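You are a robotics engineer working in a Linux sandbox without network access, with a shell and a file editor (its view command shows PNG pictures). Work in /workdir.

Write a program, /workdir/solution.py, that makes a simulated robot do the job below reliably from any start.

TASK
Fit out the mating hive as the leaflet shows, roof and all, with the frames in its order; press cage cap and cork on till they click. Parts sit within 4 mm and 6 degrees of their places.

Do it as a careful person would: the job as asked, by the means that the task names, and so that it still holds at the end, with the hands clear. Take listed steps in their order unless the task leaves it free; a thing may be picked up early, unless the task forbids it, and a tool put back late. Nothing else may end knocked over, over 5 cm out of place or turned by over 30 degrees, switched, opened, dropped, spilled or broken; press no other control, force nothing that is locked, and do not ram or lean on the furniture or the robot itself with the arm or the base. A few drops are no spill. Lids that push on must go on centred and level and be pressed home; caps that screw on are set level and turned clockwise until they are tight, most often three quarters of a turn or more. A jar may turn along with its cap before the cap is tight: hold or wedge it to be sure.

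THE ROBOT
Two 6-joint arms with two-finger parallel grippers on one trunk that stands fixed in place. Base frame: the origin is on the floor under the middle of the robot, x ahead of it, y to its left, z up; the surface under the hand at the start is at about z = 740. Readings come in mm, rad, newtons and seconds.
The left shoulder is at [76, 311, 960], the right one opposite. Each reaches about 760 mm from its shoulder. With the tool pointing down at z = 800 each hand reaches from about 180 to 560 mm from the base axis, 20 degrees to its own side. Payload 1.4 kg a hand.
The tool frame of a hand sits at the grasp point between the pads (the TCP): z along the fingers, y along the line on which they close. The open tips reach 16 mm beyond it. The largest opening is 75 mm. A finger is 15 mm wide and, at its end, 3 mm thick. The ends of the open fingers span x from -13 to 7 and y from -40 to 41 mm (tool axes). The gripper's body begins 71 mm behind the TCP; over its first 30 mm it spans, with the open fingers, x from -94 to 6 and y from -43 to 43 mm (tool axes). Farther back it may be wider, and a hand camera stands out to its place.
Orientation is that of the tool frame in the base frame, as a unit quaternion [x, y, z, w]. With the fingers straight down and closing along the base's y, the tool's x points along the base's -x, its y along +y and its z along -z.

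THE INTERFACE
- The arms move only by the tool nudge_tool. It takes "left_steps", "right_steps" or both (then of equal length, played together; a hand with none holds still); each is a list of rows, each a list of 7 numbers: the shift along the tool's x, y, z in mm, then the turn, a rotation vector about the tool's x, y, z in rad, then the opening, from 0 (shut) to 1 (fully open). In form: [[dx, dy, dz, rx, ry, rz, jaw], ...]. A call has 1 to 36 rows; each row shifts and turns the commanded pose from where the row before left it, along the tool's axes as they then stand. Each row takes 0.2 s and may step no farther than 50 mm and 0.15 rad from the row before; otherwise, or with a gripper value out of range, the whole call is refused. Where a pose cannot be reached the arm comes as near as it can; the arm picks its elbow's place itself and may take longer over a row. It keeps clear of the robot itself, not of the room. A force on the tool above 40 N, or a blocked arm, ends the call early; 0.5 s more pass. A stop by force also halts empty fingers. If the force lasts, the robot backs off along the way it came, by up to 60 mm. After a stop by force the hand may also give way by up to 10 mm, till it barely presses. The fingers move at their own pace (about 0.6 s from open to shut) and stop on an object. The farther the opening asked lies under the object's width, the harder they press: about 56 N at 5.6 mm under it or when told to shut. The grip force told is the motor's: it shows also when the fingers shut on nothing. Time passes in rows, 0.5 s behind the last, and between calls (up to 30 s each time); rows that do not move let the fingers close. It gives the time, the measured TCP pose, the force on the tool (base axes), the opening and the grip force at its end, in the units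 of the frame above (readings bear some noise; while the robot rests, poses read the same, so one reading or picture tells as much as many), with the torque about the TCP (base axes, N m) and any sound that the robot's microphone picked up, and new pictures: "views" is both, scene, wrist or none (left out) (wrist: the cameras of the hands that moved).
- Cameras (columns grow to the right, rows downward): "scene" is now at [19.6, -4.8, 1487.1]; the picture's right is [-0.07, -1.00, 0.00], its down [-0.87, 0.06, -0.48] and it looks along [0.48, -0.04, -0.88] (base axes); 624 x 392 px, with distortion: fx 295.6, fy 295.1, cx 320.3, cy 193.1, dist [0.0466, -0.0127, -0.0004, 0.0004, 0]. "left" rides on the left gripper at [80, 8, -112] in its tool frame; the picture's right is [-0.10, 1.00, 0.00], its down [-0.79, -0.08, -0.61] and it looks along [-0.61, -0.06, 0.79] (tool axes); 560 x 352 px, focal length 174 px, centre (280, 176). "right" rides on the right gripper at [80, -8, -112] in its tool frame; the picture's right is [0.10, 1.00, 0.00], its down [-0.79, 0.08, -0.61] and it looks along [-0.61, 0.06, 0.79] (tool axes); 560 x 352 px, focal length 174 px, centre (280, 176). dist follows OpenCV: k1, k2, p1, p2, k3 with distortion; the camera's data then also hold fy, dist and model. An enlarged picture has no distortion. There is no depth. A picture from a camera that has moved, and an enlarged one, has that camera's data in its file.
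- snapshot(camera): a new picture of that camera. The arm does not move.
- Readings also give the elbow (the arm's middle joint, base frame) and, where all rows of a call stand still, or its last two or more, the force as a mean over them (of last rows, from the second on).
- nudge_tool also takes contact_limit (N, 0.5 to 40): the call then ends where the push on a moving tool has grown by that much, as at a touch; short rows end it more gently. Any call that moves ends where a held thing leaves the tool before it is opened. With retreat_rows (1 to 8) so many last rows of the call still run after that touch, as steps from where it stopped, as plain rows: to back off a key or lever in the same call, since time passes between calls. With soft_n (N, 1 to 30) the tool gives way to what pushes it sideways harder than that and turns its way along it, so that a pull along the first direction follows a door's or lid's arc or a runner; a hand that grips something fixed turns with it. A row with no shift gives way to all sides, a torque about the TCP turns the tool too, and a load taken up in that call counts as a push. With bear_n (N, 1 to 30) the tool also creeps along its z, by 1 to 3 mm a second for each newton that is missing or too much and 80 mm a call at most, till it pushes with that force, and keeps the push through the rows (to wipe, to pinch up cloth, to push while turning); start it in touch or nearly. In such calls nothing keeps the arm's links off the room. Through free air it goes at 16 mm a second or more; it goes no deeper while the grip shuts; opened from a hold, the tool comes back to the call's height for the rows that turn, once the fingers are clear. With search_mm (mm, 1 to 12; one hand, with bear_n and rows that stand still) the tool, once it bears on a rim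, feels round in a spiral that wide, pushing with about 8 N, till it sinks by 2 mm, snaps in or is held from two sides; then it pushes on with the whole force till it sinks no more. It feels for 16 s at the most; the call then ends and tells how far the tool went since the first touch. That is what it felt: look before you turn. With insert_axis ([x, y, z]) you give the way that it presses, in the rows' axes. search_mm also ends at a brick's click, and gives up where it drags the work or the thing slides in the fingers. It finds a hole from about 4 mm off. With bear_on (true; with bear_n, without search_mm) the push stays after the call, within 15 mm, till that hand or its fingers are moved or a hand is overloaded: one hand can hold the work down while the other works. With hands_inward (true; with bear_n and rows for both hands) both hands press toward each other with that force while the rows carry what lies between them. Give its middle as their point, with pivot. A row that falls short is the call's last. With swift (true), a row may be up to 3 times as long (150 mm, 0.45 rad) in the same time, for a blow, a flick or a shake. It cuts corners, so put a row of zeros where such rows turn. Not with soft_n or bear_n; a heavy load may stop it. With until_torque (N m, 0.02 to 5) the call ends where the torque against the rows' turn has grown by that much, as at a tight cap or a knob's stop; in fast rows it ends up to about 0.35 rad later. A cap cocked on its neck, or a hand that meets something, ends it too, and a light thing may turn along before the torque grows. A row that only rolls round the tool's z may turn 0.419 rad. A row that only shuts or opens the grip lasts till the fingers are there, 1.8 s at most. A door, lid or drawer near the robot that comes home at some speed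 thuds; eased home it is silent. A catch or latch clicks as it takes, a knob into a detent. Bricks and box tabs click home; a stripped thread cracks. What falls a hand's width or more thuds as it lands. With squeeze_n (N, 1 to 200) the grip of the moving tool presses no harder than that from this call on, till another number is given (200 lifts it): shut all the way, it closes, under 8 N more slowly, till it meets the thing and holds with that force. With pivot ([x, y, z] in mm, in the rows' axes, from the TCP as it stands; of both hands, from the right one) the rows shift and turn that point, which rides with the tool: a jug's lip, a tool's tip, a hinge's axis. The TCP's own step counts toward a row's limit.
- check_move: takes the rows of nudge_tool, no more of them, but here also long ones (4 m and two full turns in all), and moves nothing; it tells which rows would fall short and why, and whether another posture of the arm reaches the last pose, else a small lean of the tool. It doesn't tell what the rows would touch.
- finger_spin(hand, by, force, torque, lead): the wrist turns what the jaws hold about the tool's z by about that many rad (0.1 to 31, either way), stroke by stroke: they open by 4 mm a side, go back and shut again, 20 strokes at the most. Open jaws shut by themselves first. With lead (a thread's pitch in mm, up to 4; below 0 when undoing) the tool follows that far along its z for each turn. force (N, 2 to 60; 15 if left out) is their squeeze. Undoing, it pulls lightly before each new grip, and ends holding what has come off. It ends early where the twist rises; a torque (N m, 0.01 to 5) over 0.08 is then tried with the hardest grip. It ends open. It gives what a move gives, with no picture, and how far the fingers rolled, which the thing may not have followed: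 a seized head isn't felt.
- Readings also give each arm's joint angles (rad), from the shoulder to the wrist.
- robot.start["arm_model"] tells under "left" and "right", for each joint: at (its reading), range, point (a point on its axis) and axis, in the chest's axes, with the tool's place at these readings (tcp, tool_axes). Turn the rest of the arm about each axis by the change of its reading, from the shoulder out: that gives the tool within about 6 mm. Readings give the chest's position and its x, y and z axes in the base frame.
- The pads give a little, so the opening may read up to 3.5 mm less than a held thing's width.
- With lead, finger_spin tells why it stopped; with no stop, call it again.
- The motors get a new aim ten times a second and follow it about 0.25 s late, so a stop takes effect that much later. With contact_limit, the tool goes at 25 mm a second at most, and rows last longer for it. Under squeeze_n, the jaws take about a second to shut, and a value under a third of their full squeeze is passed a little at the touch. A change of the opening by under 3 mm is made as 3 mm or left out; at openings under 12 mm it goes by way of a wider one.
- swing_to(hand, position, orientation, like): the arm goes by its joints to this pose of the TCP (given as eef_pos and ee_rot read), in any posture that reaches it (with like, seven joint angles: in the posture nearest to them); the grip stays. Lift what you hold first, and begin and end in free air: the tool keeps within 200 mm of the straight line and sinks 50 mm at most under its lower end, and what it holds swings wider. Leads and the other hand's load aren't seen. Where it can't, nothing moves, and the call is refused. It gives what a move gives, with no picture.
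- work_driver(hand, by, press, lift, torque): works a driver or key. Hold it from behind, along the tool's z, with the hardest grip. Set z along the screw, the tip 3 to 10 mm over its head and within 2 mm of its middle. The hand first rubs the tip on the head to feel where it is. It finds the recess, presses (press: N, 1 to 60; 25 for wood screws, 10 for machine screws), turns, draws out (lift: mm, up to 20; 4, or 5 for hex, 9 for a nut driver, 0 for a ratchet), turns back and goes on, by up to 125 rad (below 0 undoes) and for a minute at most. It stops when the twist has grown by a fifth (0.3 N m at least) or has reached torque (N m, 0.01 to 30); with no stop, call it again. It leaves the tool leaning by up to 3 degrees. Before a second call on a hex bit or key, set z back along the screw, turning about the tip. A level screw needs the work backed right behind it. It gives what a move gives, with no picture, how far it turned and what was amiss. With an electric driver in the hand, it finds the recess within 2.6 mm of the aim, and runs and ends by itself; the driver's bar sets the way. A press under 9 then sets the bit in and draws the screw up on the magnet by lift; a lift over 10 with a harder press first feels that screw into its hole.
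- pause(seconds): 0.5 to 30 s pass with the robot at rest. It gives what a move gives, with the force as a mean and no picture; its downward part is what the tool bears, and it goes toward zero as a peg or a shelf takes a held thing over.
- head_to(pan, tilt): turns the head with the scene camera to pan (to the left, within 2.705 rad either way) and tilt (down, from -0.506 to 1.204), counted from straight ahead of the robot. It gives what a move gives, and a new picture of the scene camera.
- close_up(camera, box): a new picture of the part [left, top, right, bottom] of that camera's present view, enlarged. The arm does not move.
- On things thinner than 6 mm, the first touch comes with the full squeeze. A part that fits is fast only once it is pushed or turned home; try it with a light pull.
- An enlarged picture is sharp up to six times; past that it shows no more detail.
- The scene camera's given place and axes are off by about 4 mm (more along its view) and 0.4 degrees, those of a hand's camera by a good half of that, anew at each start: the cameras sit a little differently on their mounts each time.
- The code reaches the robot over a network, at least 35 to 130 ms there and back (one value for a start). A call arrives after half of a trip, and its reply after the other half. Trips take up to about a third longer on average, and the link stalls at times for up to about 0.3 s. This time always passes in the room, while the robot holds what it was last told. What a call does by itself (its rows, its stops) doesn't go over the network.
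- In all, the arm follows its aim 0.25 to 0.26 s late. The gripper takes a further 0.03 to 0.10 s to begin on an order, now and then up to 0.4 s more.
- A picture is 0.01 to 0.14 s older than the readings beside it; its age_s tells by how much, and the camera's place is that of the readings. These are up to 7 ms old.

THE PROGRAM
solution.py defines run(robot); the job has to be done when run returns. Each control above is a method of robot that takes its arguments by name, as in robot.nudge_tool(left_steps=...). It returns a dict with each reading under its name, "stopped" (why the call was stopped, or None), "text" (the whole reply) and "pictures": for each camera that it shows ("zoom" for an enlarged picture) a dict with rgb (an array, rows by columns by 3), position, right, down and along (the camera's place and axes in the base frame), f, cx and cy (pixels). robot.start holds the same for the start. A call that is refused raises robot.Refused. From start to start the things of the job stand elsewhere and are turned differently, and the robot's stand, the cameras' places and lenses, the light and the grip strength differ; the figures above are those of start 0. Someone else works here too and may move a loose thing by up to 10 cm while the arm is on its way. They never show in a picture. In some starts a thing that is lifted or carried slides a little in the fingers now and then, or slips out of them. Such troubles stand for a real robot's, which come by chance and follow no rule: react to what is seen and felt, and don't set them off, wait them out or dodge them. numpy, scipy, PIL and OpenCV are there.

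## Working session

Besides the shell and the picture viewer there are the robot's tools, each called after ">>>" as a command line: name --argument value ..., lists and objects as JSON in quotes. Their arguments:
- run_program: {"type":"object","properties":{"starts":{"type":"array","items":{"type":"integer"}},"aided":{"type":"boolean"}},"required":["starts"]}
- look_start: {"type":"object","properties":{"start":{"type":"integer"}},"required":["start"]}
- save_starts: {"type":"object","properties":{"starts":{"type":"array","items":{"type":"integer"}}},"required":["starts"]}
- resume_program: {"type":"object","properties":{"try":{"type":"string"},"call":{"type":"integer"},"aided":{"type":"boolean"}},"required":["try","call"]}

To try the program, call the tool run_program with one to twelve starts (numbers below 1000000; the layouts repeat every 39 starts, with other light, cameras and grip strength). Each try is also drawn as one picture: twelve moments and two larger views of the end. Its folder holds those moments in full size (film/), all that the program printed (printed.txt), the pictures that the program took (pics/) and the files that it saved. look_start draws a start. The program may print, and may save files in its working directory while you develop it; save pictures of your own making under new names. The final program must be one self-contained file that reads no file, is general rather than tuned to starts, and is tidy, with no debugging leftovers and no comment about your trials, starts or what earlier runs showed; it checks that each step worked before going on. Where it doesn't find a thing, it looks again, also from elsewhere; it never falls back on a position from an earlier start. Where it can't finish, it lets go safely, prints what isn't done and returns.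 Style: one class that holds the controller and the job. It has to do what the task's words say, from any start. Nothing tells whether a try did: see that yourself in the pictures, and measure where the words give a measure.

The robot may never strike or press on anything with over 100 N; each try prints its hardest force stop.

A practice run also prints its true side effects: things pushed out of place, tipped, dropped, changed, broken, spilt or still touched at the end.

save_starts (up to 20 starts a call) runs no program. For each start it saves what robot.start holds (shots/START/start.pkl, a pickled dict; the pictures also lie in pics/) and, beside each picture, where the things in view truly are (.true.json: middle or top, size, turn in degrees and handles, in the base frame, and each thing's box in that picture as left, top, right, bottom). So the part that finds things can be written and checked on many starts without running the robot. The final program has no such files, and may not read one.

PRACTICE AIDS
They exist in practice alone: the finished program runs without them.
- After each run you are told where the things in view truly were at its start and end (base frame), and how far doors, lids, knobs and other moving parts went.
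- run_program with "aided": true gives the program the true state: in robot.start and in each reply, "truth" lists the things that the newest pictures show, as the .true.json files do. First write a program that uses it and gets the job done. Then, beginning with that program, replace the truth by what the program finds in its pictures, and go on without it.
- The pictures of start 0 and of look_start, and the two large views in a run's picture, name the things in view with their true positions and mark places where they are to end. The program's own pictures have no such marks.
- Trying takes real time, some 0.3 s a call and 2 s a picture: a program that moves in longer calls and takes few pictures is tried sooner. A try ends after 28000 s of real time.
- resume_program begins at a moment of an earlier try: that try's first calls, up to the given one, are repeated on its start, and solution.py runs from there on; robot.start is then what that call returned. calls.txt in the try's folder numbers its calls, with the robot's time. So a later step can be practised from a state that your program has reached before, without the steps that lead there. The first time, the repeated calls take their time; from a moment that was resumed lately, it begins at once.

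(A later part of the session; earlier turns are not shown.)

```bash
cd /workdir && cat dev/hooks.py dev/exp1.py dev/exp2.py dev/exp4.py; cat tools/data.py tools/lg.sh tools/looks.py; ls runs
```

```text
import pickle, time, traceback, json
np.set_printoptions(precision=1,suppress=True,linewidth=200)
KIND={'hive box':'box','mouse guard':'guard','frame feeder':'feeder','feeder float':'float','queen cage':'cage','cage cap':'cap','feed cork':'cork','hive roof':'roof','frame rack':'rack'}
def dd(A,B): return np.r_[B[:3,3]-A[:3,3],turn_of(B@inverse(A))/DEG]
class Dev(HiveFitter):
    def __init__(s,robot):
        super().__init__(robot); s.f=open('log.txt','w'); s.log=[]; s.t=0; s.n=0; s.truth={}; s.t0=time.time(); s.looks=[]
    def say(s,*a): print('%d|%.0f'%(s.n,s.t),*a,file=s.f,flush=True)
    def order(s,control,**k):
        q0={h:a.q for h,a in s.arms.items()}; r=super().order(control,**k); s.n+=1; s.t=r.get('time_s',s.t); s.reply=r
        extra=[l for l in r.get('text','').split('\n') if l and not l.startswith(('time_s','left_','right_','chest','head pan','left joints','right joints','stops so far'))]
        if r.get('stopped') or (extra and control not in('snapshot','close_up')): s.say('   !',control,r.get('stopped'),extra)
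        if r.get('truth'): s.truth=r['truth']
        s.log.append((control,{h:(a.aim,a.q,a.opening,a.held and a.held.name,a.sag,a.slack,r.get(h+'_contact_force'),r.get(h+'_ft_torque')) for h,a in s.arms.items()},s.t))
        return r
    def force(s,arm): return np.array(s.reply[arm.hand+'_contact_force'])
    def true_rel(s,thing,base='box'):
        "estimate minus truth of a thing's middle, relative to the box where it is seen"
        def T(th):
            c=[t for t in s.truth or [] if KIND.get(t['name'],t['name'])==th.kind]
            return min(c,key=lambda t:np.linalg.norm(t['centre']-carry(th.at,th.shape.middle))) if c else None
        t=T(thing)
        if not t: return ''
        e=carry(thing.at,thing.shape.middle)-t['centre']; b=s.things.get(base); tb=b and T(b); out='err%s tilt %s/%.0f'%(e,t['tilt'],np.arccos(thing.at[2,2].clip(-1,1))/DEG)
        if tb and thing is not b:
            eb=carry(b.at,b.shape.middle)-tb['centre']; loc=(np.array(t['centre'])-tb['centre'])@spin(Z,tb['yaw']*DEG)[:3,:3]+b.shape.middle-thing.shape.middle
            out+=' rel%s'%(e-eb)+(' TRUE in box %s yaw %.0f'%(loc,wrap((t['yaw']-tb['yaw'])*DEG)/DEG) if np.linalg.norm(loc[:2])<170 else '')
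        return out
    def look(s,arm,unsure=(),loose=()):
        e0=eye_of(arm); g0=arm.grip if arm.held else None; pre={n:(t.kind,t.at) for n,t in s.things.items()}; pa=pickle.dumps({k:v for k,v in vars(arm).items() if k!='held'})
        v=super().look(arm,unsure,loose); ch=[t for t in [arm.held,*unsure,*loose] if t]
        s.looks.append(dict(n=s.n,pre=pre,arm=pa,held=arm.held and arm.held.name,unsure=[t.name for t in unsure],loose=[t.name for t in loose],seated=set(s.seated),at=v.at,blind=v.blind,table=v.table,post={n:(t.kind,t.at) for n,t in s.things.items()},truth=s.truth))
        s.say('  look',arm.hand[0],dd(e0,eye_of(arm)),'' if g0 is None else 'grip%s'%dd(g0,arm.grip),' '.join('%s %.2f/%d'%(n[:4],*b) for n,b in v.borne.items()),'\n      ',' ; '.join(t.name+' '+s.true_rel(t) for t in ch))
        return v
    def settle(s,arm,goal,point,weights,within,tries=5):
        m0=correction(arm,goal,point,weights)[0]; n=s.n; super().settle(arm,goal,point,weights,within,tries)
        s.say('  settle %.1f -> %.1f in %d'%(m0,correction(arm,goal,point,weights)[0],s.n-n))
    def take(s,thing,move):
        s.say('TAKE',thing.name,move.hand,'cost %.1f'%move.cost,'open',np.array(move.openings),'tool',move.tool[:3,3],'z',(thing.at@move.tool)[:3,2]*10); super().take(thing,move); s.say('  opening',s.arms[move.hand].opening)
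    def close(s):
        pickle.dump(dict(log=s.log,looks=s.looks),open('data.pkl','wb')); s.say('real %.0f'%(time.time()-s.t0))
    def from_truth(s,start):
        L=pickle.load(open('/workdir/dev/layouts.pkl','rb'))
        b=[t for t in s.robot.start['truth'] if t['name']=='hive box'][0]['centre']
        W=min(L,key=lambda W:np.linalg.norm(carry(W['box'][1],SHAPES['box'].middle)-b))
        s.things={n:body(k,at,n) for n,(k,at) in W.items()}
        for a in s.arms.values(): s.swing(a,solve(a.hand,PARKING[a.hand])[0]); a.parked=True
def calib(d,a):
    b=d.things['box'].at[:3,3]; p=[min(b[0]-120,380),b[1]*.5+150*SIDE[a.hand],1010]
    az=np.arctan2(p[1]-300*SIDE[a.hand],p[0]-60); d.travel(a,pose(p)@spin(Z,az)@spin(Y,np.pi-.3)); d.look(a); d.look(a)
def main(robot,job):
    d=Dev(robot)
    try: job(d)
    except Exception: d.say(traceback.format_exc()); print('CRASH',traceback.format_exc()[-300:])
    finally: d.close()
def job(d):
    d.from_truth(0)
    for h in HANDS:
        a=d.arms[h]; b=d.things['box'].at[:3,3]
        for p,pitch in (([b[0]-120,b[1]+150*SIDE[h],1010],.3),):
            az=np.arctan2(p[1]-300*SIDE[h],p[0]-60); d.travel(a,pose(p)@spin(Z,az)@spin(Y,np.pi-pitch)); d.look(a); d.look(a)
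    for st in STEPS[2:]:
        th=d.things[st.name]; base=d.things[st.base]; t=time.time()
        racked='frame' in st.kind or th.at[2,3]>745
        ch=choose_moves(grasps_of(st.kind),lifting_way(th.at,112 if racked else 30),seat_way(st,base.at),lambda:[],d.obstacles(th))
        d.say('STEP',st.name,'plan %.1fs'%(time.time()-t))
        if not ch: d.say('no plan'); continue
        m=ch[0]; m.point=np.array([0,0,84. if 'frame' in st.kind or st.kind=='feeder' else 0]); m.mouth={'float':2,'cage':2,'roof':2}.get(st.kind,1)
        try:
            d.take(th,m); d.put(th,m,base); d.seated.add(th.name); d.say('  RESULT',min([dd(w,th.at) for w in seat_way(st,base.at)[0]@likenesses(st.kind)],key=lambda e:abs(e[5])))
        except RuntimeError as e:
            d.say('  TROUBLE',e); a=d.arms[m.hand]; d.let_go(a,m.openings[0])
def run(robot): main(robot,job)
def bear(d,a,axis,n,rows=3,**k):
    t0=tool_of(a); ax=(forward(a.hand,a.aim)[:3,:3].T@axis).tolist()
    r=d.order('nudge_tool',**{a.hand+'_steps':[[0,0,0,0,0,0,a.jaw/75]]*rows},bear_n=n,insert_axis=ax,**k)
    d.say('  bear',n,k,dd(t0,tool_of(a)),'F',d.force(a),'open',a.opening)
    return r
def put2(d,thing,move,base,gates):
    arm,way=d.arms[move.hand],inverse(base.at)@move.join
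    def tool_for(h): return base.at@pose(h*Z)@way[0]@inverse(arm.grip)
    weights=miss_weights(-Z,0.35,max(np.linalg.norm(thing.shape.half[:2]),25))
    d.travel(arm,base.at@way[-1]@inverse(arm.grip)); d.look(arm,unsure=[base])
    for h,pz,within in gates:
        point=carry(arm.grip,pz*Z); d.glide(arm,[tool_for(h)],8); d.settle(arm,tool_for(h),point,weights,2,3); d.look(arm)
        point=carry(arm.grip,pz*Z); d.settle(arm,tool_for(h),point,weights,within,6)
    return arm,tool_for
def job(d):
    d.from_truth(0)
    for h in HANDS:
        a=d.arms[h]; b=d.things['box'].at[:3,3]
        for p,pitch in (([b[0]-120,b[1]+150*SIDE[h],1010],.3),):
            az=np.arctan2(p[1]-300*SIDE[h],p[0]-60); d.travel(a,pose(p)@spin(Z,az)@spin(Y,np.pi-pitch)); d.look(a); d.look(a)
    for st in STEPS[8:]:
        if st.name not in d.things: continue
        th=d.things[st.name]; base=d.things[st.base]; t=time.time()
        ch=choose_moves(grasps_of(st.kind),lifting_way(th.at,30),seat_way(st,base.at),lambda:[],d.obstacles(th))
        d.say('STEP',st.name,'plan %.1fs'%(time.time()-t))
        if not ch: d.say('no plan'); continue
        m=ch[0]
        try:
            d.take(th,m)
            gates={'crown board':[(7,0,1.2)],'cage':[(61,0,0.9)],'cork':[(15,0,0.9)],'cap':[(13,0,0.9)],'roof':[(48,0,1.5)]}[st.kind]
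            a,tool_for=put2(d,th,m,base,gates); d.say('  free F',d.force(a))
            if st.kind in('crown board','roof'):
                d.glide(a,[tool_for(-2)],4,free=False)
            else:
                d.glide(a,[tool_for(gates[0][0]-6)],3,free=False); d.say('  F',d.force(a)); d.look(a)
                bear(d,a,-Z,10 if st.kind=='cage' else 28,search_mm=5); d.relax(a); d.look(a)
                if st.kind=='cage':
                    d.glide(a,[tool_for(-2)],4,free=False); d.say('  F',d.force(a)); d.look(a)
            d.let_go(a,m.openings[1]); d.look(a,loose=[th])
            d.seated.add(th.name); d.say('  RESULT',min([dd(w,th.at) for w in seat_way(st,base.at)[0]@likenesses(st.kind)],key=lambda e:abs(e[5])))
        except RuntimeError as e:
            d.say('  TROUBLE',e); a=d.arms[m.hand]; d.let_go(a,m.openings[0])
def run(robot): main(robot,job)
TESTS=[('guard','left',45,0,8,0),('guard','left',0,40,8,0),('guard','left',0,50,10,1),('guard','left',20,-50,6,1),('landing board','left',30,0,10,0),('landing board','left',0,40,10,1),('roof','right',45,0,18,0),('box','left',0,-40,0,0),('box','left',40,0,0,0)]
def truth_of(d,kind):
    t=[t for t in d.truth if KIND.get(t['name'],t['name'])==kind]
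    if not t: return None
    t=t[0]; S=SHAPES[kind]; at=pose(t['centre'])@spin(Z,t['yaw']*DEG)@spin(X,t['tilt']*DEG if kind=='guard' else 0)@pose(-S.middle)
    at[2,3]-=carry(at,S.hull)[:,2].min()-740
    return at
def stroke(d,th,target,press,both):
    n=int(max(mismatch(th.kind,th.at,target),np.abs(turn_of(target@inverse(th.at))).sum()*60)/15)+2
    mid=pose(th.shape.middle); route=between(th.at@mid,target@mid,np.linspace(0,1,n))@inverse(mid)
    m=choose_stroke(presses_of(th.kind,both) if press else grasps_of(th.kind),route,[o for o in d.obstacles(th) if o.kind not in('cap','cork','float')])
    if not m: d.say('no stroke'); return
    a=d.arms[m.hand]; at0=th.at
    d.say('SLIDE',th.name,m.hand,'%d/%d'%(len(m.way),n),'tool',m.tool[:3,3],m.width,'z',(th.at@m.tool)[:3,2]*10,'plan',dd(at0@mid,m.way[-1]@mid))
    d.travel(a,th.at@m.tool@BACKING[-1],m.width if press else m.openings[0]); d.look(a,unsure=[th])
    way=th.at@inverse(at0)@m.way; at0=th.at; goal=th.at@m.tool; w=miss_weights(goal[:3,2],0.6,25)
    d.glide(a,[goal@BACKING[1]],8); d.settle(a,goal@BACKING[1],8*Z,w,2.5,2); d.glide(a,[goal],5,free=False)
    if not press: d.set_jaws(a,0)
    tools=way@m.tool; path=paced(a.hand,np.r_[[a.q],solve(a.hand,tools)[0][1:]-offsets_of(a)],7)
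    aims,_=aims_for(a,path); qs=np.r_[[a.q],path]+offsets_of(a); T=forward(a.hand,qs); pts=carry(T,12*Z)
    loads=drag_loads(th.kind,T@inverse(m.tool),pts,press); p0=np.r_[-press*Z,np.cross(pts[0],-press*Z)]
    if press: g=give(a.hand,qs[0],p0); d.nudge(a,[a.q+a.sag+g/2,a.q+a.sag+g]); d.say('  pressed',dd(goal,tool_of(a)),d.force(a))
    aims=aims+np.array([give(a.hand,q,l) for q,l in zip(qs,loads)]); h=len(aims)//2
    d.nudge(a,aims[:h]); d.say('  half',dd(T[h-1],tool_of(a)),d.force(a),'ff',loads[h-1,:3])
    d.nudge(a,aims[h:]); d.say('  end',dd(T[-1],tool_of(a)),d.force(a),'ff',loads[-1,:3],'open',a.opening)
    d.relax(a)
    if not press: d.set_jaws(a,m.openings[0])
    d.glide(a,tool_of(a)@BACKING[1:]); d.order('snapshot',camera=a.hand); d.looks.append({}); t=truth_of(d,th.kind)
    if t is None: d.say('  unseen'); th.at=way[-1]; return
    d.say('  GOT',dd(at0@mid,t@mid)); th.at=t
def job(d):
    d.from_truth(0)
    for h in HANDS: calib(d,d.arms[h])
    def toward(th,hand,mm,turn):
        c=carry(th.at,th.shape.middle); return pose(c+mm*unit((shoulder(hand)-c)*[1,1,0]))@spin(Z,turn*DEG)@pose(-c)@th.at
    W=d.things
    for name,hand,mm,turn,N,both in TESTS:
        try: stroke(d,W[name],toward(W[name],hand,mm,turn),N,both)
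        except RuntimeError as e:
            d.say('TROUBLE',e)
            for a in d.arms.values():
                if not a.parked: d.let_go(a,50)
def run(robot): main(robot,job)
import sys; sys.path[:0]=['/workdir/dev','/workdir/tools']
import pickle,glob,json,time,os
import hive
from hive import *
from mont import mont
np.set_printoptions(precision=2,suppress=True,linewidth=170)
KIND={'hive box':'box','mouse guard':'guard','frame feeder':'feeder','feeder float':'float','queen cage':'cage','cage cap':'cap','feed cork':'cork','hive roof':'roof','frame rack':'rack'}
def true_body(t):
    k=KIND.get(t['name'],t['name'])
    if k not in SHAPES: return None
    S=SHAPES[k]; R=spin(Z,t['yaw']*DEG)@spin(X,t['tilt']*DEG if k=='guard' else 0)
    at=pose(t['centre'])@R@pose(-S.middle)
    if k=='leaflet': return body(k,pose(np.r_[t['centre'][:2],740])@spin(Z,t['yaw']*DEG)@pose([0,-96.5,0],[-26.8*DEG,0,0]))
    if t['tilt']==0: at[2,3]=t['foot_top_z'][0]
    elif k=='guard' and t['tilt']==60: at[2,3]-=carry(at,S.hull)[:,2].min()-740
    return body(k,at)
def true_bodies(lists):
    out=[]
    for L in lists:
        for t in L or []:
            b=true_body(t)
            if b is None: continue
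            if any(o.kind==b.kind and (b.kind!='brood frame' or np.linalg.norm(o.at[:3,3]-b.at[:3,3])<15) for o in out): continue
            if any(o.kind==b.kind for o in out): b.name+=' 2'
            out.append(b)
    return out
def shots_truth(s): return [json.load(open(f))['things'] for f in glob.glob(f'/workdir/shots/{s%39}/pics/*.true.json')]
def load_pic(f):
    p={k:(np.array(v) if isinstance(v,list) else v) for k,v in json.load(open(f[:-4]+'.json')).items()}; p['rgb']=cv2.imread(f)[...,::-1].copy(); return p
SETS={int(d.split('start')[1]):d for d in sorted(glob.glob('/workdir/runs/010_*')+glob.glob('/workdir/runs/013_*'))}
def load(s):
    d=SETS[s]; f=d+'/data.pkl'; D=pickle.load(open(f,'rb')) if os.path.exists(f) else dict(wrist=[],scene=dict(truth=[]))
    D['mosaic']=stitch([load_pic(d+'/pics/%03d_zoom.png'%k) for k in range(4,10)])
    D['bodies']=true_bodies([D['scene']['truth']]+shots_truth(s)+[w[2]['truth'] for w in D['wrist']]+[D.get('leaf',{}).get('truth')])
    return D
def read(r,h):
    return pose(r[h+'_eef_pos'],Rotation.from_quat(r[h+'_ee_rot']).as_rotvec())
def diff(A,B): return np.r_[B[:3,3]-A[:3,3],turn_of(B@inverse(A))/DEG]
def draw(v,bodies,wanted=None,k=1,col=(255,255,0),crop=None):
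    im=cv2.resize(v.image[...,::-1].clip(0,255).astype(np.uint8),None,fx=k,fy=k,interpolation=cv2.INTER_CUBIC)
    if not bodies: return im
    px=(outline(v,bodies,wanted or bodies,300).pixels+0.5)*k-0.5
    for u in px.round().astype(int): im[u[1]:u[1]+1,u[0]:u[0]+1]=col
    if crop and len(px):
        lo=np.maximum(px.min(0)-crop,0).astype(int); hi=(px.max(0)+crop).astype(int); im=im[lo[1]:hi[1],lo[0]:hi[0]]
    return im
FLAT=lambda b,s=3,a=1.5:freedoms(pose(b.at[:3,3]),[s,s,0,0,0,a*DEG])
def fitted_views(s,D=None):
    D=D or load(s); HF=pickle.load(open('/workdir/dev/headfit.pkl','rb')); WF=pickle.load(open('/workdir/dev/wristfit.pkl','rb'))
    B=[body(k,at,n) for k,n,at in HF[s][1]]; V=[view_of(D['mosaic'],HF[s][0])]; V[0].cam='scene'
    for (h,T,r),w in zip(D['wrist'],WF[s] if s!=12 else []):
        V.append(view_of(r['pictures'][h],w[3],carry_balls(w[2],hand_balls(h,75))+[0,0,0,3])); V[-1].cam=h
    for v in V: v.table=balance(v,TABLE_TONE)
    return B,V
def rays_of(v,px): return unit(np.c_[(px-v.centre)/v.f,np.ones(len(px))])@v.at[:3,:3].T

def layout(s):
    B=true_bodies(shots_truth(s)) if s not in SETS else load(s)['bodies']
    W={b.name.replace('brood frame 2','second brood frame'):b for b in B}
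    for n,b in W.items(): b.name=n
    return W
def layouts():
    f='/workdir/dev/layouts.pkl'
    if not os.path.exists(f): pickle.dump([{n:(b.kind,b.at) for n,b in layout(s).items()} for s in range(39)],open(f,'wb'))
    return [{n:body(k,at,n) for n,(k,at) in L.items()} for L in pickle.load(open(f,'rb'))]
#!/bin/bash
# condensed log: drops the lists of support of bystanders
sed -E 's/(look [lr] \[[^]]*\] *(grip\[[^]]*\])?).*/\1/' runs/$1/log.txt | awk '{ if ($0 ~ /^       /) { sub(/^ +/," "); printf "%s", $0 } else printf "\n%s", $0 }' | sed -E 's/ +/ /g; s/\[ /[/g; s/\. / /g; s/\.\]/]/g' | cut -c1-${2:-250}
from data import *
def looks_of(run):
    "recorded looks of a dev run, as views with the bodies as fitted then"
    D=pickle.load(open(f'/workdir/runs/{run}/data.pkl','rb')); files=sorted(f for f in glob.glob(f'/workdir/runs/{run}/pics/*.png') if not os.path.basename(f).startswith('000') and ('left' in f or 'right' in f))
    out=[]
    for L,f in zip(D['looks'],files):
        v=view_of(load_pic(f),L['at']); v.blind=L['blind']; v.table=L['table']; v.L=L; v.file=f
        v.bodies={n:body(k,at,n) for n,(k,at) in L['post'].items()}; out.append(v)
    return out
if __name__=='__main__':
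    ims=[]
    for a in sys.argv[2:]:
        run,ns=a.split(':'); V={v.L['n']:v for v in looks_of(run)}
        for n in ns.split(','):
            v=V[int(n)]; B=list(v.bodies.values()); k=int(sys.argv[1])
            ims.append(draw(v,B,k=k)[(150-330//k)*k:(150+110//k+30)*k,(272-330//k)*k:(272+330//k)*k])
    mont(ims,'/tmp/m.png',2)
002_start1
004_start0
005_start0
005_start1
006_start1
006_start2
006_start9
007_start0
008_start0
008_start11
009_start18
009_start22
010_start0
010_start1
010_start10
010_start11
010_start2
010_start3
010_start4
010_start5
010_start6
010_start7
010_start8
010_start9
011_start0
012_start0
013_start0
013_start1
013_start12
013_start14
013_start15
013_start16
013_start2
013_start20
013_start26
013_start29
014_start0
014_start1
014_start2
014_start3
015_start3
016_start0
016_start20
016_start31
016_start9
017_start14
017_start20
017_start31
017_start38
018_start12
018_start51
019_start12
020_start0
020_start27
020_start28
020_start4
```

>>> run_program --starts '[4,27,28,23]' --aided true

```text
start 4: the program ran to its end; ended at 221 s after 101 calls; force stops 0; side effects: none; picture: runs/021_start4/film.png
truly, at the start (base frame, mm): hive box middle [609.0, -92.0, 807.0], turned 59.0 degrees; landing board middle [694.0, 152.0, 753.0], turned -119.0 degrees; mouse guard middle [770.0, 388.0, 745.0], turned 135.0 degrees; foundation frame middle [437.0, 326.0, 797.0], turned -87.0 degrees; brood frame middle [441.0, 246.0, 797.0], turned -87.0 degrees; brood frame middle [435.0, 366.0, 797.0], turned -87.0 degrees; honey frame middle [439.0, 286.0, 797.0], turned -87.0 degrees; frame feeder middle [393.0, 58.0, 787.0], turned -166.0 degrees; feeder float middle [564.0, 154.0, 782.0], turned 167.0 degrees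; crown board middle [437.0, -410.0, 755.0], turned -96.0 degrees; queen cage middle [626.0, 450.0, 776.0], turned 6.0 degrees; hive roof middle [709.0, -425.0, 773.0], turned 17.0 degrees; cage cap middle [409.0, -150.0, 746.0], turned -90.0 degrees; feed cork middle [407.0, -84.0, 752.0], turned -44.0 degrees; frame rack middle [440.0, 276.0, 787.0], turned -87.0 degrees
truly, at the end (base frame, mm): hive box middle [573.0, -71.0, 807.0], turned 19.0 degrees; mouse guard middle [775.0, 392.0, 745.0], turned 136.0 degrees; foundation frame middle [454.0, 296.0, 797.0], turned -94.0 degrees; brood frame middle [448.0, 216.0, 797.0], turned -94.0 degrees; brood frame middle [454.0, 336.0, 797.0], turned -94.0 degrees; honey frame middle [449.0, 256.0, 797.0], turned -94.0 degrees; frame feeder middle [399.0, 53.0, 787.0], turned -169.0 degrees; feeder float middle [562.0, 152.0, 782.0], turned 167.0 degrees; crown board middle [436.0, -410.0, 755.0], turned -96.0 degrees; queen cage middle [626.0, 450.0, 776.0], turned 6.0 degrees; hive roof middle [670.0, -420.0, 773.0], turned 17.0 degrees; cage cap middle [409.0, -150.0, 746.0], turned -90.0 degrees; feed cork middle [407.0, -84.0, 752.0], turned -44.0 degrees; frame rack middle [445.0, 246.0, 787.0], turned -94.0 degrees; parts block middle [614.0, 305.0, 752.0], turned -87.0 degrees; leaflet middle [886.0, -57.0, 873.0], turned -89.0 degrees

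start 27: the program ran to its end; ended at 194 s after 107 calls; force stops 0; side effects: none; picture: runs/021_start27/film.png
truly, at the start (base frame, mm): hive box middle [627.0, 30.0, 807.0], turned -174.0 degrees; landing board middle [706.0, 215.0, 753.0], turned -5.0 degrees; mouse guard middle [639.0, 472.0, 745.0], turned 91.0 degrees; foundation frame middle [420.0, 350.0, 797.0], turned -91.0 degrees; brood frame middle [419.0, 270.0, 797.0], turned -91.0 degrees; brood frame middle [421.0, 390.0, 797.0], turned -91.0 degrees; honey frame middle [420.0, 310.0, 797.0], turned -91.0 degrees; frame feeder middle [418.0, 215.0, 797.0], turned -91.0 degrees; feeder float middle [407.0, 80.0, 782.0], turned -29.0 degrees; crown board middle [465.0, -389.0, 755.0], turned -86.0 degrees; queen cage middle [554.0, 220.0, 776.0], turned 162.0 degrees; hive roof middle [667.0, -228.0, 773.0], turned -90.0 degrees; cage cap middle [442.0, -40.0, 746.0], turned 79.0 degrees; feed cork middle [362.0, -210.0, 752.0], turned 78.0 degrees; frame rack middle [420.0, 300.0, 787.0], turned -91.0 degrees
truly, at the end (base frame, mm): hive box middle [603.0, 35.0, 807.0], turned 144.0 degrees; landing board middle [674.0, 216.0, 753.0], turned -6.0 degrees; mouse guard middle [644.0, 469.0, 745.0], turned 106.0 degrees; foundation frame middle [407.0, 349.0, 797.0], turned -95.0 degrees; brood frame middle [399.0, 270.0, 797.0], turned -95.0 degrees; brood frame middle [411.0, 389.0, 797.0], turned -95.0 degrees; honey frame middle [399.0, 313.0, 797.0], turned -93.0 degrees; frame feeder middle [395.0, 215.0, 797.0], turned -95.0 degrees; feeder float middle [407.0, 80.0, 782.0], turned -29.0 degrees; crown board middle [460.0, -390.0, 755.0], turned -85.0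 degrees; queen cage middle [554.0, 220.0, 776.0], turned 162.0 degrees; hive roof middle [641.0, -244.0, 773.0], turned -96.0 degrees; cage cap middle [442.0, -40.0, 746.0], turned 79.0 degrees; feed cork middle [362.0, -210.0, 752.0], turned 78.0 degrees; frame rack middle [402.0, 300.0, 787.0], turned -95.0 degrees; parts block middle [650.0, 360.0, 752.0], turned -90.0 degrees

start 28: the program ran to its end; ended at 193 s after 88 calls; force stops 0; side effects: none; picture: runs/021_start28/film.png
truly, at the start (base frame, mm): hive box middle [620.0, -50.0, 807.0], turned 156.0 degrees; landing board middle [673.0, 192.0, 753.0], turned -163.0 degrees; mouse guard middle [798.0, 279.0, 745.0], turned 7.0 degrees; foundation frame middle [462.0, 327.0, 797.0], turned -98.0 degrees; brood frame middle [451.0, 248.0, 797.0], turned -98.0 degrees; brood frame middle [468.0, 366.0, 797.0], turned -98.0 degrees; honey frame middle [457.0, 287.0, 797.0], turned -98.0 degrees; frame feeder middle [443.0, 193.0, 797.0], turned -98.0 degrees; feeder float middle [406.0, 68.0, 782.0], turned 8.0 degrees; crown board middle [448.0, -417.0, 755.0], turned -76.0 degrees; queen cage middle [584.0, 363.0, 776.0], turned 163.0 degrees; hive roof middle [675.0, -324.0, 773.0], turned -89.0 degrees; cage cap middle [435.0, -59.0, 746.0], turned -138.0 degrees; feed cork middle [411.0, -164.0, 752.0], turned 58.0 degrees; frame rack middle [455.0, 277.0, 787.0], turned -98.0 degrees
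truly, at the end (base frame, mm): hive box middle [592.0, -30.0, 807.0], turned 116.0 degrees; landing board middle [619.0, 171.0, 753.0], turned -152.0 degrees; mouse guard middle [807.0, 245.0, 745.0], turned 22.0 degrees; foundation frame middle [462.0, 327.0, 797.0], turned -98.0 degrees; brood frame middle [448.0, 248.0, 797.0], turned -99.0 degrees; brood frame middle [468.0, 366.0, 797.0], turned -98.0 degrees; honey frame middle [456.0, 287.0, 797.0], turned -99.0 degrees; frame feeder middle [443.0, 193.0, 797.0], turned -98.0 degrees; feeder float middle [406.0, 68.0, 782.0], turned 8.0 degrees; crown board middle [448.0, -417.0, 755.0], turned -76.0 degrees; hive roof middle [640.0, -322.0, 773.0], turned -79.0 degrees; cage cap middle [435.0, -59.0, 746.0], turned -138.0 degrees; feed cork middle [411.0, -164.0, 752.0], turned 58.0 degrees; frame rack middle [455.0, 277.0, 787.0], turned -98.0 degrees; parts block middle [608.0, 306.0, 752.0], turned -94.0 degrees; leaflet middle [898.0, -47.0, 873.0], turned -89.0 degrees

start 23: the program ran to its end; ended at 215 s after 108 calls; force stops 0; side effects: none; picture: runs/021_start23/film.png
truly, at the start (base frame, mm): hive box middle [463.0, 30.0, 807.0], turned -15.0 degrees; landing board middle [473.0, 256.0, 753.0], turned 86.0 degrees; mouse guard middle [688.0, 463.0, 745.0], turned 157.0 degrees; foundation frame middle [326.0, 417.0, 797.0], turned -99.0 degrees; brood frame middle [314.0, 338.0, 797.0], turned -99.0 degrees; brood frame middle [332.0, 457.0, 797.0], turned -99.0 degrees; honey frame middle [320.0, 377.0, 797.0], turned -99.0 degrees; frame feeder middle [306.0, 283.0, 797.0], turned -99.0 degrees; feeder float middle [263.0, 84.0, 782.0], turned 39.0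 degrees; crown board middle [259.0, -369.0, 755.0], turned -90.0 degrees; queen cage middle [595.0, 373.0, 776.0], turned -131.0 degrees; hive roof middle [559.0, -309.0, 773.0], turned 173.0 degrees; cage cap middle [299.0, -26.0, 746.0], turned -15.0 degrees; feed cork middle [348.0, -190.0, 752.0], turned -27.0 degrees; frame rack middle [318.0, 368.0, 787.0], turned -99.0 degrees; parts block middle [500.0, 410.0, 752.0], turned -90.0 degrees
truly, at the end (base frame, mm): hive box middle [428.0, 52.0, 807.0], turned -56.0 degrees; landing board middle [437.0, 261.0, 753.0], turned 86.0 degrees; mouse guard middle [696.0, 481.0, 745.0], turned 166.0 degrees; foundation frame middle [326.0, 417.0, 797.0], turned -99.0 degrees; brood frame middle [314.0, 338.0, 797.0], turned -99.0 degrees; brood frame middle [332.0, 457.0, 797.0], turned -99.0 degrees; honey frame middle [320.0, 377.0, 797.0], turned -99.0 degrees; frame feeder middle [306.0, 283.0, 797.0], turned -99.0 degrees; feeder float middle [263.0, 84.0, 782.0], turned 39.0 degrees; crown board middle [257.0, -369.0, 755.0], turned -90.0 degrees; queen cage middle [595.0, 373.0, 776.0], turned -131.0 degrees; hive roof middle [482.0, -315.0, 773.0], turned 167.0 degrees; cage cap middle [299.0, -26.0, 746.0], turned -15.0 degrees; feed cork middle [348.0, -190.0, 752.0], turned -27.0 degrees; frame rack middle [318.0, 368.0, 787.0], turned -99.0 degrees; parts block middle [500.0, 410.0, 752.0], turned -90.0 degrees
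```

```bash
cd /workdir && for s in 4 27 28 23; do echo "=== $s"; tools/lg.sh 021_start$s | grep -vE "look|settle"; done
```

```text
=== 4

9|17 SLIDE guard left 4/4 tool [7.6 15.6 24 ] 0 z [7.5 0.1 -6.6] plan [-44.7 -5.5 0 -0 0 -0 ]
17|37 pressed [-8.9 -0.3 -10.2 -0 1.6 0 ] [7 0.1 7.5]
18|39 half [-11.8 -5.8 -19.4 -1.7 3.7 0.6] [11.9 0.6 5.5] ff [-4.2 -0.5 -8 ]
19|42 end [-12.4 -4.8 -19.9 -2 3.4 0.9] [10.2 0.3 5 ] ff [-4.2 -0.5 -8 ] open 0.0
22|46 GOT [-1.4 -0.7 0 -0 0 -0.1]
22|46 SLIDE guard left 4/4 tool [8.7 13 37 ] 0 z [8.9 0.4 -4.5] plan [0 -0 0 -0 0 40]
28|62 pressed [-3.1 4.8 -5.9 -0.3 1.8 0.3] [-9 -1.2 11.2]
29|66 half [-4.1 -3 -8.4 -0.9 1.7 -0.5] [-2 0.4 4.3] ff [0.3 -0.1 -8 ]
30|70 end [-4.7 -3.4 -13.1 -0.6 1.6 -0.5] [-11.2 -0.8 10.9] ff [-0.4 -0.2 -8 ] open 0.0
33|74 GOT [7.6 5.8 0 -0 0 2 ]
33|74 no stroke
33|74 SLIDE guard left 2/6 tool [5.6 16.1 20.4] 40 z [8 2.9 -5.3] plan [-4 -0.5 0 -0 -0 -10 ]
38|88 pressed [-1.5 -1.1 -2.3 -0.2 0.8 -0.2] [5.3 -0.8 5.1]
39|90 half [-5.4 -1 -6 1.1 1.5 -0.3] [12.5 -1.3 2.9] ff [-2.2 0.6 -6 ]
40|92 end [-3.5 -0.6 -5.2 0.9 1.4 -0.3] [12.2 -1 3.4] ff [-2.8 0.4 -6 ] open 40.2
43|96 GOT [0.9 2.9 0 0 -0 -0.2]
43|96 SLIDE landing board left 3/3 tool [5 -4.7 23.4] 0 z [6.9 0.1 -7.2] plan [-29.2 6.8 0 0 0 -0 ]
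49|110 pressed [-4.7 0.5 -4.2 0.5 1.2 -0.1] [-9.8 2.2 10.8]
50|111 half [-7.5 0.2 -6.7 0.1 2.1 -0 ] [9.8 -2.6 7.5] ff [-5.1 1.1 -10 ]
51|113 end [-6.4 -0.5 -6.1 -0.1 1.7 -0 ] [9.2 -2.7 6.6] ff [-5.1 1.1 -10 ] open 0.0
54|117 GOT [-30 6.4 0 -0 0 0.3]
54|117 SLIDE landing board left 4/4 tool [-5 -4.7 24.1] 48 z [3.7 -5.9 -7.2] plan [0 0 0 0 0 40]
60|131 pressed [-1.9 2.5 -2.3 0.6 0.6 0.6] [-3.7 -0.1 8.8]
61|136 half [0.1 -0 -2.1 0 -0 1 ] [10.4 -1.1 6 ] ff [-0.1 -0 -10 ]
62|140 end [0.8 0.2 -1.5 -0.2 -0.7 0.7] [9.8 -1.3 5.9] ff [0 -0 -10] open 47.7
65|143 GOT [-0.5 -2.9 0 -0 -0 0.7]
65|143 SLIDE roof right 4/4 tool [-93.8 53.8 61.7] 0 z [3.3 -1.8 -9.3] plan [-44.2 8.6 0 0 0 0 ]
72|161 pressed [-5.5 3.3 -4.8 0.1 1 0.3] [-4.4 1.1 15 ]
73|164 half [-34.7 4 -6.5 1.3 7.5 -0 ] [11 -1.3 19.3] ff [-11.8 2.3 -18 ]
74|167 end [-32.4 3.2 -6.8 0.9 7.3 0.6] [13.8 -2.3 18.9] ff [-11.8 2.3 -18 ] open 0.0
77|170 GOT [-39.8 6.5 0 0 0 -0 ]
77|170 SLIDE box left 8/8 tool [-111.8 11.3 126.5] 14.4 z [7.4 -4.4 -5 ] plan [-0 0 0 0 0 -40]
85|195 half [-3.6 -5.6 1.2 -0.2 -0.4 -1.8] [7.1 -9.7 -2.3] ff [-0 0 0]
86|200 end [-4.5 -4.6 0.9 -0.4 -0.7 -1.8] [3.4 -3.2 -3 ] ff [-0.1 -0.1 0 ] open 15.0
90|204 GOT [-4.2 -0.9 0 -0 -0 -40.4]
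90|204 SLIDE box left 4/4 tool [-111.8 7.4 126.7] 14.4 z [2.4 -7 -6.7] plan [-32.4 23.4 0 0 0 0 ]
96|215 half [-1.8 1.4 1.5 0.3 0.2 -0.3] [11.1 -7.2 0.9] ff [-4.9 3.5 0 ]
97|217 end [-1.1 -0.4 1.6 -0.1 0.2 -0.2] [11.5 -7.7 0.1] ff [-4.8 3.5 0 ] open 15.0
101|221 GOT [-33.9 24.7 0 0 0 0.1]
101|221 real 274
=== 27

9|16 SLIDE guard left 4/4 tool [-2.4 16.6 43.4] 0 z [4.1 1.7 -9 ] plan [-43.1 -12.8 0 -0 0 0 ]
15|31 pressed [1.2 -3 1.7 -0.1 -0.5 -0.4] [5.2 1.1 7.3]
16|33 half [-24.1 -4.7 -21.2 -1.2 5.4 1.5] [9.9 2.4 4.1] ff [-4.1 -1.2 -8 ]
17|35 end [-14.5 -2.4 -21.7 -1.3 3.2 1.3] [11.8 3.6 1.7] ff [-4.1 -1.2 -8 ] open 0.0
20|38 GOT [-0.7 0.1 0 -0 0 2 ]
20|38 SLIDE guard left 4/4 tool [2.7 16.6 41.3] 0 z [5.4 -1.6 -8.3] plan [0 0 0 -0 0 40]
25|45 pressed [-5.7 2.8 -0.1 -0.1 1 0.6] [-1.5 -0.3 6.9]
26|48 half [-4.1 -0.4 -1.4 -0.3 1.2 0.6] [-9.7 -2.1 10 ] ff [0.1 -0.3 -8 ]
27|51 end [-6.5 -1.4 -3.5 -1.2 1.4 0.7] [-12.8 -1.6 9.3] ff [0.4 -0.6 -8 ] open 0.0
30|54 GOT [1.1 -0.3 0 0 -0 0.9]
30|54 SLIDE guard left 5/5 tool [2.4 16.6 40.6] 44 z [5.8 -1.2 -8 ] plan [0 0 0 -0 0 50]
35|62 pressed [-6.4 4.2 -3.2 -0.6 1.3 0.6] [-3.9 -0.9 8.1]
36|65 half [-8.6 1.1 -5.9 -1.2 2 1.2] [-11.1 -0.9 12.5] ff [0.2 -0.3 -10 ]
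37|69 end [-14.5 0 -5.7 -1.2 3.3 1.3] [-11.3 -1.4 14.1] ff [0.3 -0.6 -10 ] open 43.7
40|72 GOT [4.8 -4.5 0 -0 -0 12.7]
40|72 SLIDE guard left 5/5 tool [0 16 26] 40 z [4.8 1.4 -8.7] plan [-19.2 -5.6 0 -0 -0 -50 ]
46|80 pressed [-2.8 -2.9 0.1 -0.3 1 -0.1] [3.8 -1 4.6]
47|84 half [-7 6 -2.9 0.9 2 0.4] [1.2 0.6 2.8] ff [-0.9 0.4 -6 ]
48|88 end [-7.2 5.7 -4.8 1 1.5 0.4] [-11.4 -5.2 7.5] ff [-0.6 -0.3 -6 ] open 40.3
51|90 GOT [2.4 -1.5 0 -0 0 -0.1]
51|90 SLIDE landing board left 4/4 tool [-7.6 6 23.5] 0 z [5.1 -1.9 -8.4] plan [-29.7 3.9 0 0 0 -0 ]
56|100 pressed [-1.8 5.5 -2 -0.4 0.5 0.7] [5.5 0.2 9.3]
57|102 half [-7.9 0.1 -2.8 0 2 -0.6] [10.4 -2 8.5] ff [-5.2 0.5 -10 ]
58|104 end [-6.4 0.3 -3.5 0 1.7 -0.6] [11.5 -2 7.5] ff [-5.2 0.7 -10 ] open 0.0
61|107 GOT [-33 0.7 0 -0 -0 -0.8]
61|107 SLIDE landing board left 4/4 tool [-7.1 11.1 24.1] 48 z [4.4 -5.4 -7.2] plan [0 0 0 0 0 40]
67|118 pressed [2.2 6.4 -0.7 0.3 0.1 0.6] [1.9 0.1 9 ]
68|122 half [0.7 5.9 -0.3 0.1 -0 1.3] [9.3 1.3 6.9] ff [-0.1 -0 -10 ]
69|126 end [-6.3 10.7 -1.4 -0.9 1.9 2.5] [7.7 1.3 7.1] ff [0 -0 -10] open 47.6
72|129 GOT [0.1 -3.6 0 -0 0 -0 ]
72|129 SLIDE roof right 4/4 tool [89.3 -52.7 61.4] 0 z [1.8 -0.5 -9.8] plan [-44.7 -5.3 0 -0 -0 0 ]
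78|145 pressed [-1.6 3.5 -6.5 0.7 0.4 -0.1] [7.6 1.2 14.8]
79|148 half [-28.8 3.5 -9.8 -0.2 7.8 4.5] [13.1 2.3 17.5] ff [-11.9 -1.4 -18 ]
80|151 end [-30.1 6.4 -8.4 0.4 8 4.7] [12.3 2.6 17.8] ff [-11.9 -1.3 -18 ] open 0.0
83|154 GOT [-23.5 -8.5 0 -0 0 -5.3]
83|154 SLIDE box right 8/8 tool [111.8 0.7 120.7] 14.4 z [-0.8 7.4 -6.7] plan [0 0 0 0 0 -40]
90|170 half [9.8 -7.7 -3.1 -1 0.2 -2.6] [11.9 5.2 -0.1] ff [0.8 -1.8 0 ]
91|174 end [7.1 -9.7 -3 -0.7 0.5 -2.8] [-7.4 -6.4 -0.5] ff [-0.3 -1.6 0 ] open 15.1
95|179 GOT [5.6 -7.8 0 0 0 -40.8]
95|179 SLIDE box right 4/4 tool [111.8 7.4 126.7] 14.4 z [4.3 6.1 -6.7] plan [-36 17.5 0 0 0 0 ]
102|188 half [-0.8 2.1 1.8 0.7 0.3 0.3] [13.5 3.5 0.6] ff [-5.4 2.5 0 ]
103|189 end [3.2 1.6 3.2 1.3 -0.2 -0.6] [14.2 4.6 -1.3] ff [-5.4 2.6 0 ] open 15.1
107|194 GOT [-32.2 14.9 0 -0 -0 -0.7]
107|194 real 257
=== 28

9|16 SLIDE guard left 4/4 tool [-11.9 11 26 ] 0 z [8.5 -1.8 -5 ] plan [-45 1.3 0 0 -0 0 ]
16|37 pressed [-3.9 10 -4.5 -0 1.5 1 ] [3.3 1.2 6.1]
17|40 half [-8 12 -12.5 1 3 2.2] [12.5 0.9 6.2] ff [-4.2 -0.1 -8 ]
18|43 end [-9 8.4 -12.6 1.2 3.3 1.4] [12.1 0.3 7 ] ff [-4.2 0 -8 ] open 0.0
21|47 GOT [-2.8 -6.4 0 0 0 3.7]
21|47 SLIDE guard left 4/4 tool [-8.7 14.4 37 ] 0 z [7.3 -5.2 -4.5] plan [-0 0 0 0 -0 40]
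27|59 pressed [-4.5 8 -7.4 -0.1 1.6 0.9] [7.7 1 4.5]
28|63 half [-10.5 7.2 -24.4 -0.1 3.9 0.9] [-11.5 0.9 11 ] ff [-0.2 -0.2 -8 ]
29|67 end [-12.1 6.3 -26.1 -0.6 4.6 0.8] [-14.8 5.2 12.5] ff [-2.7 -1.2 -8 ] open 0.0
32|72 GOT [13.6 -28 0 0 0 9.5]
32|72 no stroke
32|72 no stroke
32|72 SLIDE landing board left 3/3 tool [7.6 2 24.6] 0 z [5.4 0.2 -8.4] plan [-29.5 5.2 0 0 0 -0 ]
37|86 pressed [-3 0.3 -2.2 0.5 0.4 -0.1] [1 -0.6 8.1]
38|88 half [-7.2 0.7 -4.5 0.6 1.6 -0 ] [12 -2.2 8.2] ff [-5.1 1.2 -10 ]
39|90 end [-6.3 0.1 -3.3 0.1 1.6 -0 ] [11.6 -2.1 7.9] ff [-5.2 0.9 -10 ] open 0.0
42|93 GOT [-55.6 -29.1 0 0 0 12.2]
42|93 SLIDE landing board left 3/4 tool [7.6 2 25.1] 48 z [5.3 1.3 -8.4] plan [0 0 0 0 0 26.7]
49|106 pressed [0.3 -3 0.5 -0 -0 -0.6] [-6.2 2.2 8.2]
50|109 half [3.4 -1.3 -0.6 -0.2 -1.2 0.8] [-9.9 4.4 11.8] ff [0.3 -0.3 -10 ]
51|112 end [6.2 2.3 -0.4 -0.3 -1.6 1.3] [-7.2 3.8 10.8] ff [-0.4 0.4 -10 ] open 48.2
54|115 GOT [2.9 7.2 0 0 -0 -1.3]
54|115 SLIDE roof right 4/4 tool [-91.4 -55.2 61.3] 0 z [3.6 -0.9 -9.3] plan [-45 1.8 0 0 0 0 ]
60|132 pressed [-6.4 3.1 -6.4 -0 1 0.4] [5.9 0.4 15.8]
61|135 half [-39.5 -1.4 -9 0.6 8.9 -4.6] [11.6 1 20.2] ff [-12 0.6 -18 ]
62|138 end [-24.1 -2.8 -8.7 1.1 5.9 -5.3] [13.5 1 18.8] ff [-12 0.4 -18 ] open 0.0
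65|140 GOT [-34.9 7.6 0 0 0 10.1]
65|140 SLIDE box right 8/8 tool [111.8 7.4 126.7] 14.4 z [3.1 6.8 -6.7] plan [0 -0 0 0 0 -40]
71|157 half [2 -1 1.4 0.2 -0.5 -0.6] [-6.5 -5.8 0.1] ff [-0.1 0.1 0 ]
72|161 end [1.4 -3 0.1 0.1 -0.3 -1.2] [-7.3 -7.8 -0.2] ff [-0.2 0.3 0 ] open 14.8
76|166 GOT [3.5 2.2 0 0 -0 -39.6]
76|166 SLIDE box left 4/4 tool [111.8 4.5 124 ] 14.4 z [6.7 3.3 -6.7] plan [-34 21.1 0 0 0 0 ]
83|187 half [-1.7 0.4 0.7 0 0.2 -0.2] [12.1 -8.4 0.7] ff [-5.1 3.2 0 ]
84|189 end [-0.5 0.6 0.3 0.2 0.1 0.2] [12.5 -8.3 -0.1] ff [-5.1 3.2 0 ] open 14.8
88|193 GOT [-34.5 18.4 0 0 0 0.2]
88|193 real 246
=== 23

9|16 SLIDE guard left 4/4 tool [7.6 16.2 44 ] 0 z [6 0.7 -8 ] plan [-43.6 -11.3 0 -0 0 0 ]
16|33 pressed [-4.2 -0.1 -1.2 -0.1 1.2 0.2] [1.5 1 7.7]
17|35 half [-16.1 -19.6 -25.2 -3 4 -2.9] [13 2 2.9] ff [-4.1 -1 -8 ]
18|38 end [-15.8 -14.2 -26.2 -1 4.1 -2.7] [12 3.6 2.1] ff [-4.1 -1.1 -8 ] open 0.0
21|41 GOT [2.1 3.3 0 0 0 -4.4]
21|41 SLIDE guard left 4/4 tool [9.7 15.2 44.6] 0 z [6.9 -1.3 -7.1] plan [0 0 0 0 0 40]
26|56 pressed [-3.3 0.4 -0.4 -0.5 1 0.1] [-7.5 -2.6 8.5]
27|59 half [-3.1 -10.5 -6.9 -1.4 1.7 -1.1] [-9.9 -2.1 11 ] ff [0.3 -0.2 -8 ]
28|62 end [-1.7 -11.4 -9.6 -1.5 1.1 -1 ] [-12.8 -1.9 9.7] ff [0.3 -0.4 -8 ] open 0.0
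31|66 GOT [1 0.1 0 -0 -0 0.3]
31|66 SLIDE guard left 5/5 tool [9.7 15.1 44.6] 44 z [6.9 -1.3 -7.1] plan [0 -0 0 0 0 50]
38|76 pressed [-10 -1.9 -6 -1.7 2.7 0.2] [-4.6 -1 9.2]
39|81 half [-10.9 -1 -6.7 -1.1 2.6 0.5] [-11.4 -1.5 13.9] ff [0.4 0.1 -10 ]
40|85 end [-11.4 -2.1 -10.5 -0.4 2.9 0.8] [-9.4 -1.6 12.6] ff [-0.7 -0.2 -10 ] open 44.2
43|89 GOT [3.2 9.2 0 -0 -0 14.2]
43|89 SLIDE guard left 6/6 tool [7.6 16.1 24 ] 40 z [6.4 4 -6.6] plan [-19.2 -5.5 0 -0 -0 -50 ]
48|98 pressed [-0 -3.3 0.5 -0.4 0.2 -0.2] [5.5 0.7 4 ]
49|102 half [1.5 -5.9 -3.2 -0.7 -0.5 -0.6] [11.9 0.6 0.8] ff [-2.2 -0.3 -6 ]
50|107 end [1.3 -10.4 -4.7 -0.9 0.3 -1.2] [-5.4 -5.3 7 ] ff [-1.7 0.2 -6 ] open 39.7
53|110 GOT [2.3 0.1 0 -0 0 -0 ]
53|110 SLIDE landing board left 3/3 tool [0 4 25] 0 z [0 0 -10] plan [-29.8 3.2 0 0 0 -0 ]
59|121 pressed [-1.5 -0.6 1.2 -0.1 0.1 0.2] [-0.4 1 9.1]
60|122 half [-16.1 2.4 1.1 0.1 3.2 0.2] [9.6 -1.9 8.4] ff [-5.2 0.5 -10 ]
61|124 end [-17 1.7 1 0.1 3.3 1 ] [9.4 -0.3 7.7] ff [-5.2 0.6 -10 ] open 0.0
64|127 GOT [-36.2 5.7 0 0 0 0.2]
64|127 SLIDE landing board left 4/4 tool [0 4 25] 48 z [0 0 -10] plan [0 0 0 0 0 40]
69|136 pressed [-1.2 -2 1.5 -0.1 -0.1 -0 ] [2.2 0 6.6]
70|139 half [-6.4 -0.2 1.4 0.2 1 1.1] [4.7 -1 8.6] ff [-0 -0 -10]
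71|141 end [-13.1 -3.9 1.9 -0.4 2.7 0.4] [3.7 -1.6 9 ] ff [0.1 0.1 -10 ] open 48.0
74|144 GOT [-0.2 0.4 0 0 0 0.1]
74|144 SLIDE roof right 4/4 tool [90 50 61] 0 z [0 0 -10] plan [-45 0.8 0 0 0 -0 ]
80|159 pressed [-0.8 1.7 -2.9 -0.1 -0.1 0.4] [4 -0.7 15.5]
81|161 half [-80.1 4.3 -1.2 1.1 18 5.6] [7.9 0 14.5] ff [-12 0.2 -18 ]
82|163 end [-107.6 4.8 -15.4 1.1 24.3 6.3] [3 1.3 1.8] ff [-12 0.3 -18 ] open 0.0
85|166 GOT [-76 -4.1 0 -0 0 -6 ]
85|166 SLIDE box right 8/8 tool [-111.8 -4.1 129.1] 14.4 z [1 3.9 -9.1] plan [0 -0 0 0 0 -40]
91|183 half [2.5 -1.5 3.2 0.4 -0.2 -1.6] [-6 -9.3 -0.5] ff [0.1 -0 0 ]
92|187 end [2.1 -2.3 2.9 0.3 0.1 -2.3] [-9.6 -12.7 -2.6] ff [-0 -0.1 0 ] open 15.0
96|191 GOT [-0.3 1 0 0 0 -41.1]
96|191 SLIDE box left 4/4 tool [-111.8 0 126 ] 14.4 z [-0 -0 -10] plan [-33.2 22.4 0 0 0 0 ]
103|210 half [-1.6 3.9 -0.9 0.7 -0.1 -0.5] [9.2 -5.3 -0.9] ff [-5 3.4 0 ]
104|211 end [-1.3 2.8 -1.6 0.7 0.2 -0.5] [9.7 -5.3 -1.2] ff [-5 3.3 0 ] open 15.0
108|215 GOT [-33.7 22.9 0 0 0 -0.1]
108|215 real 269
```

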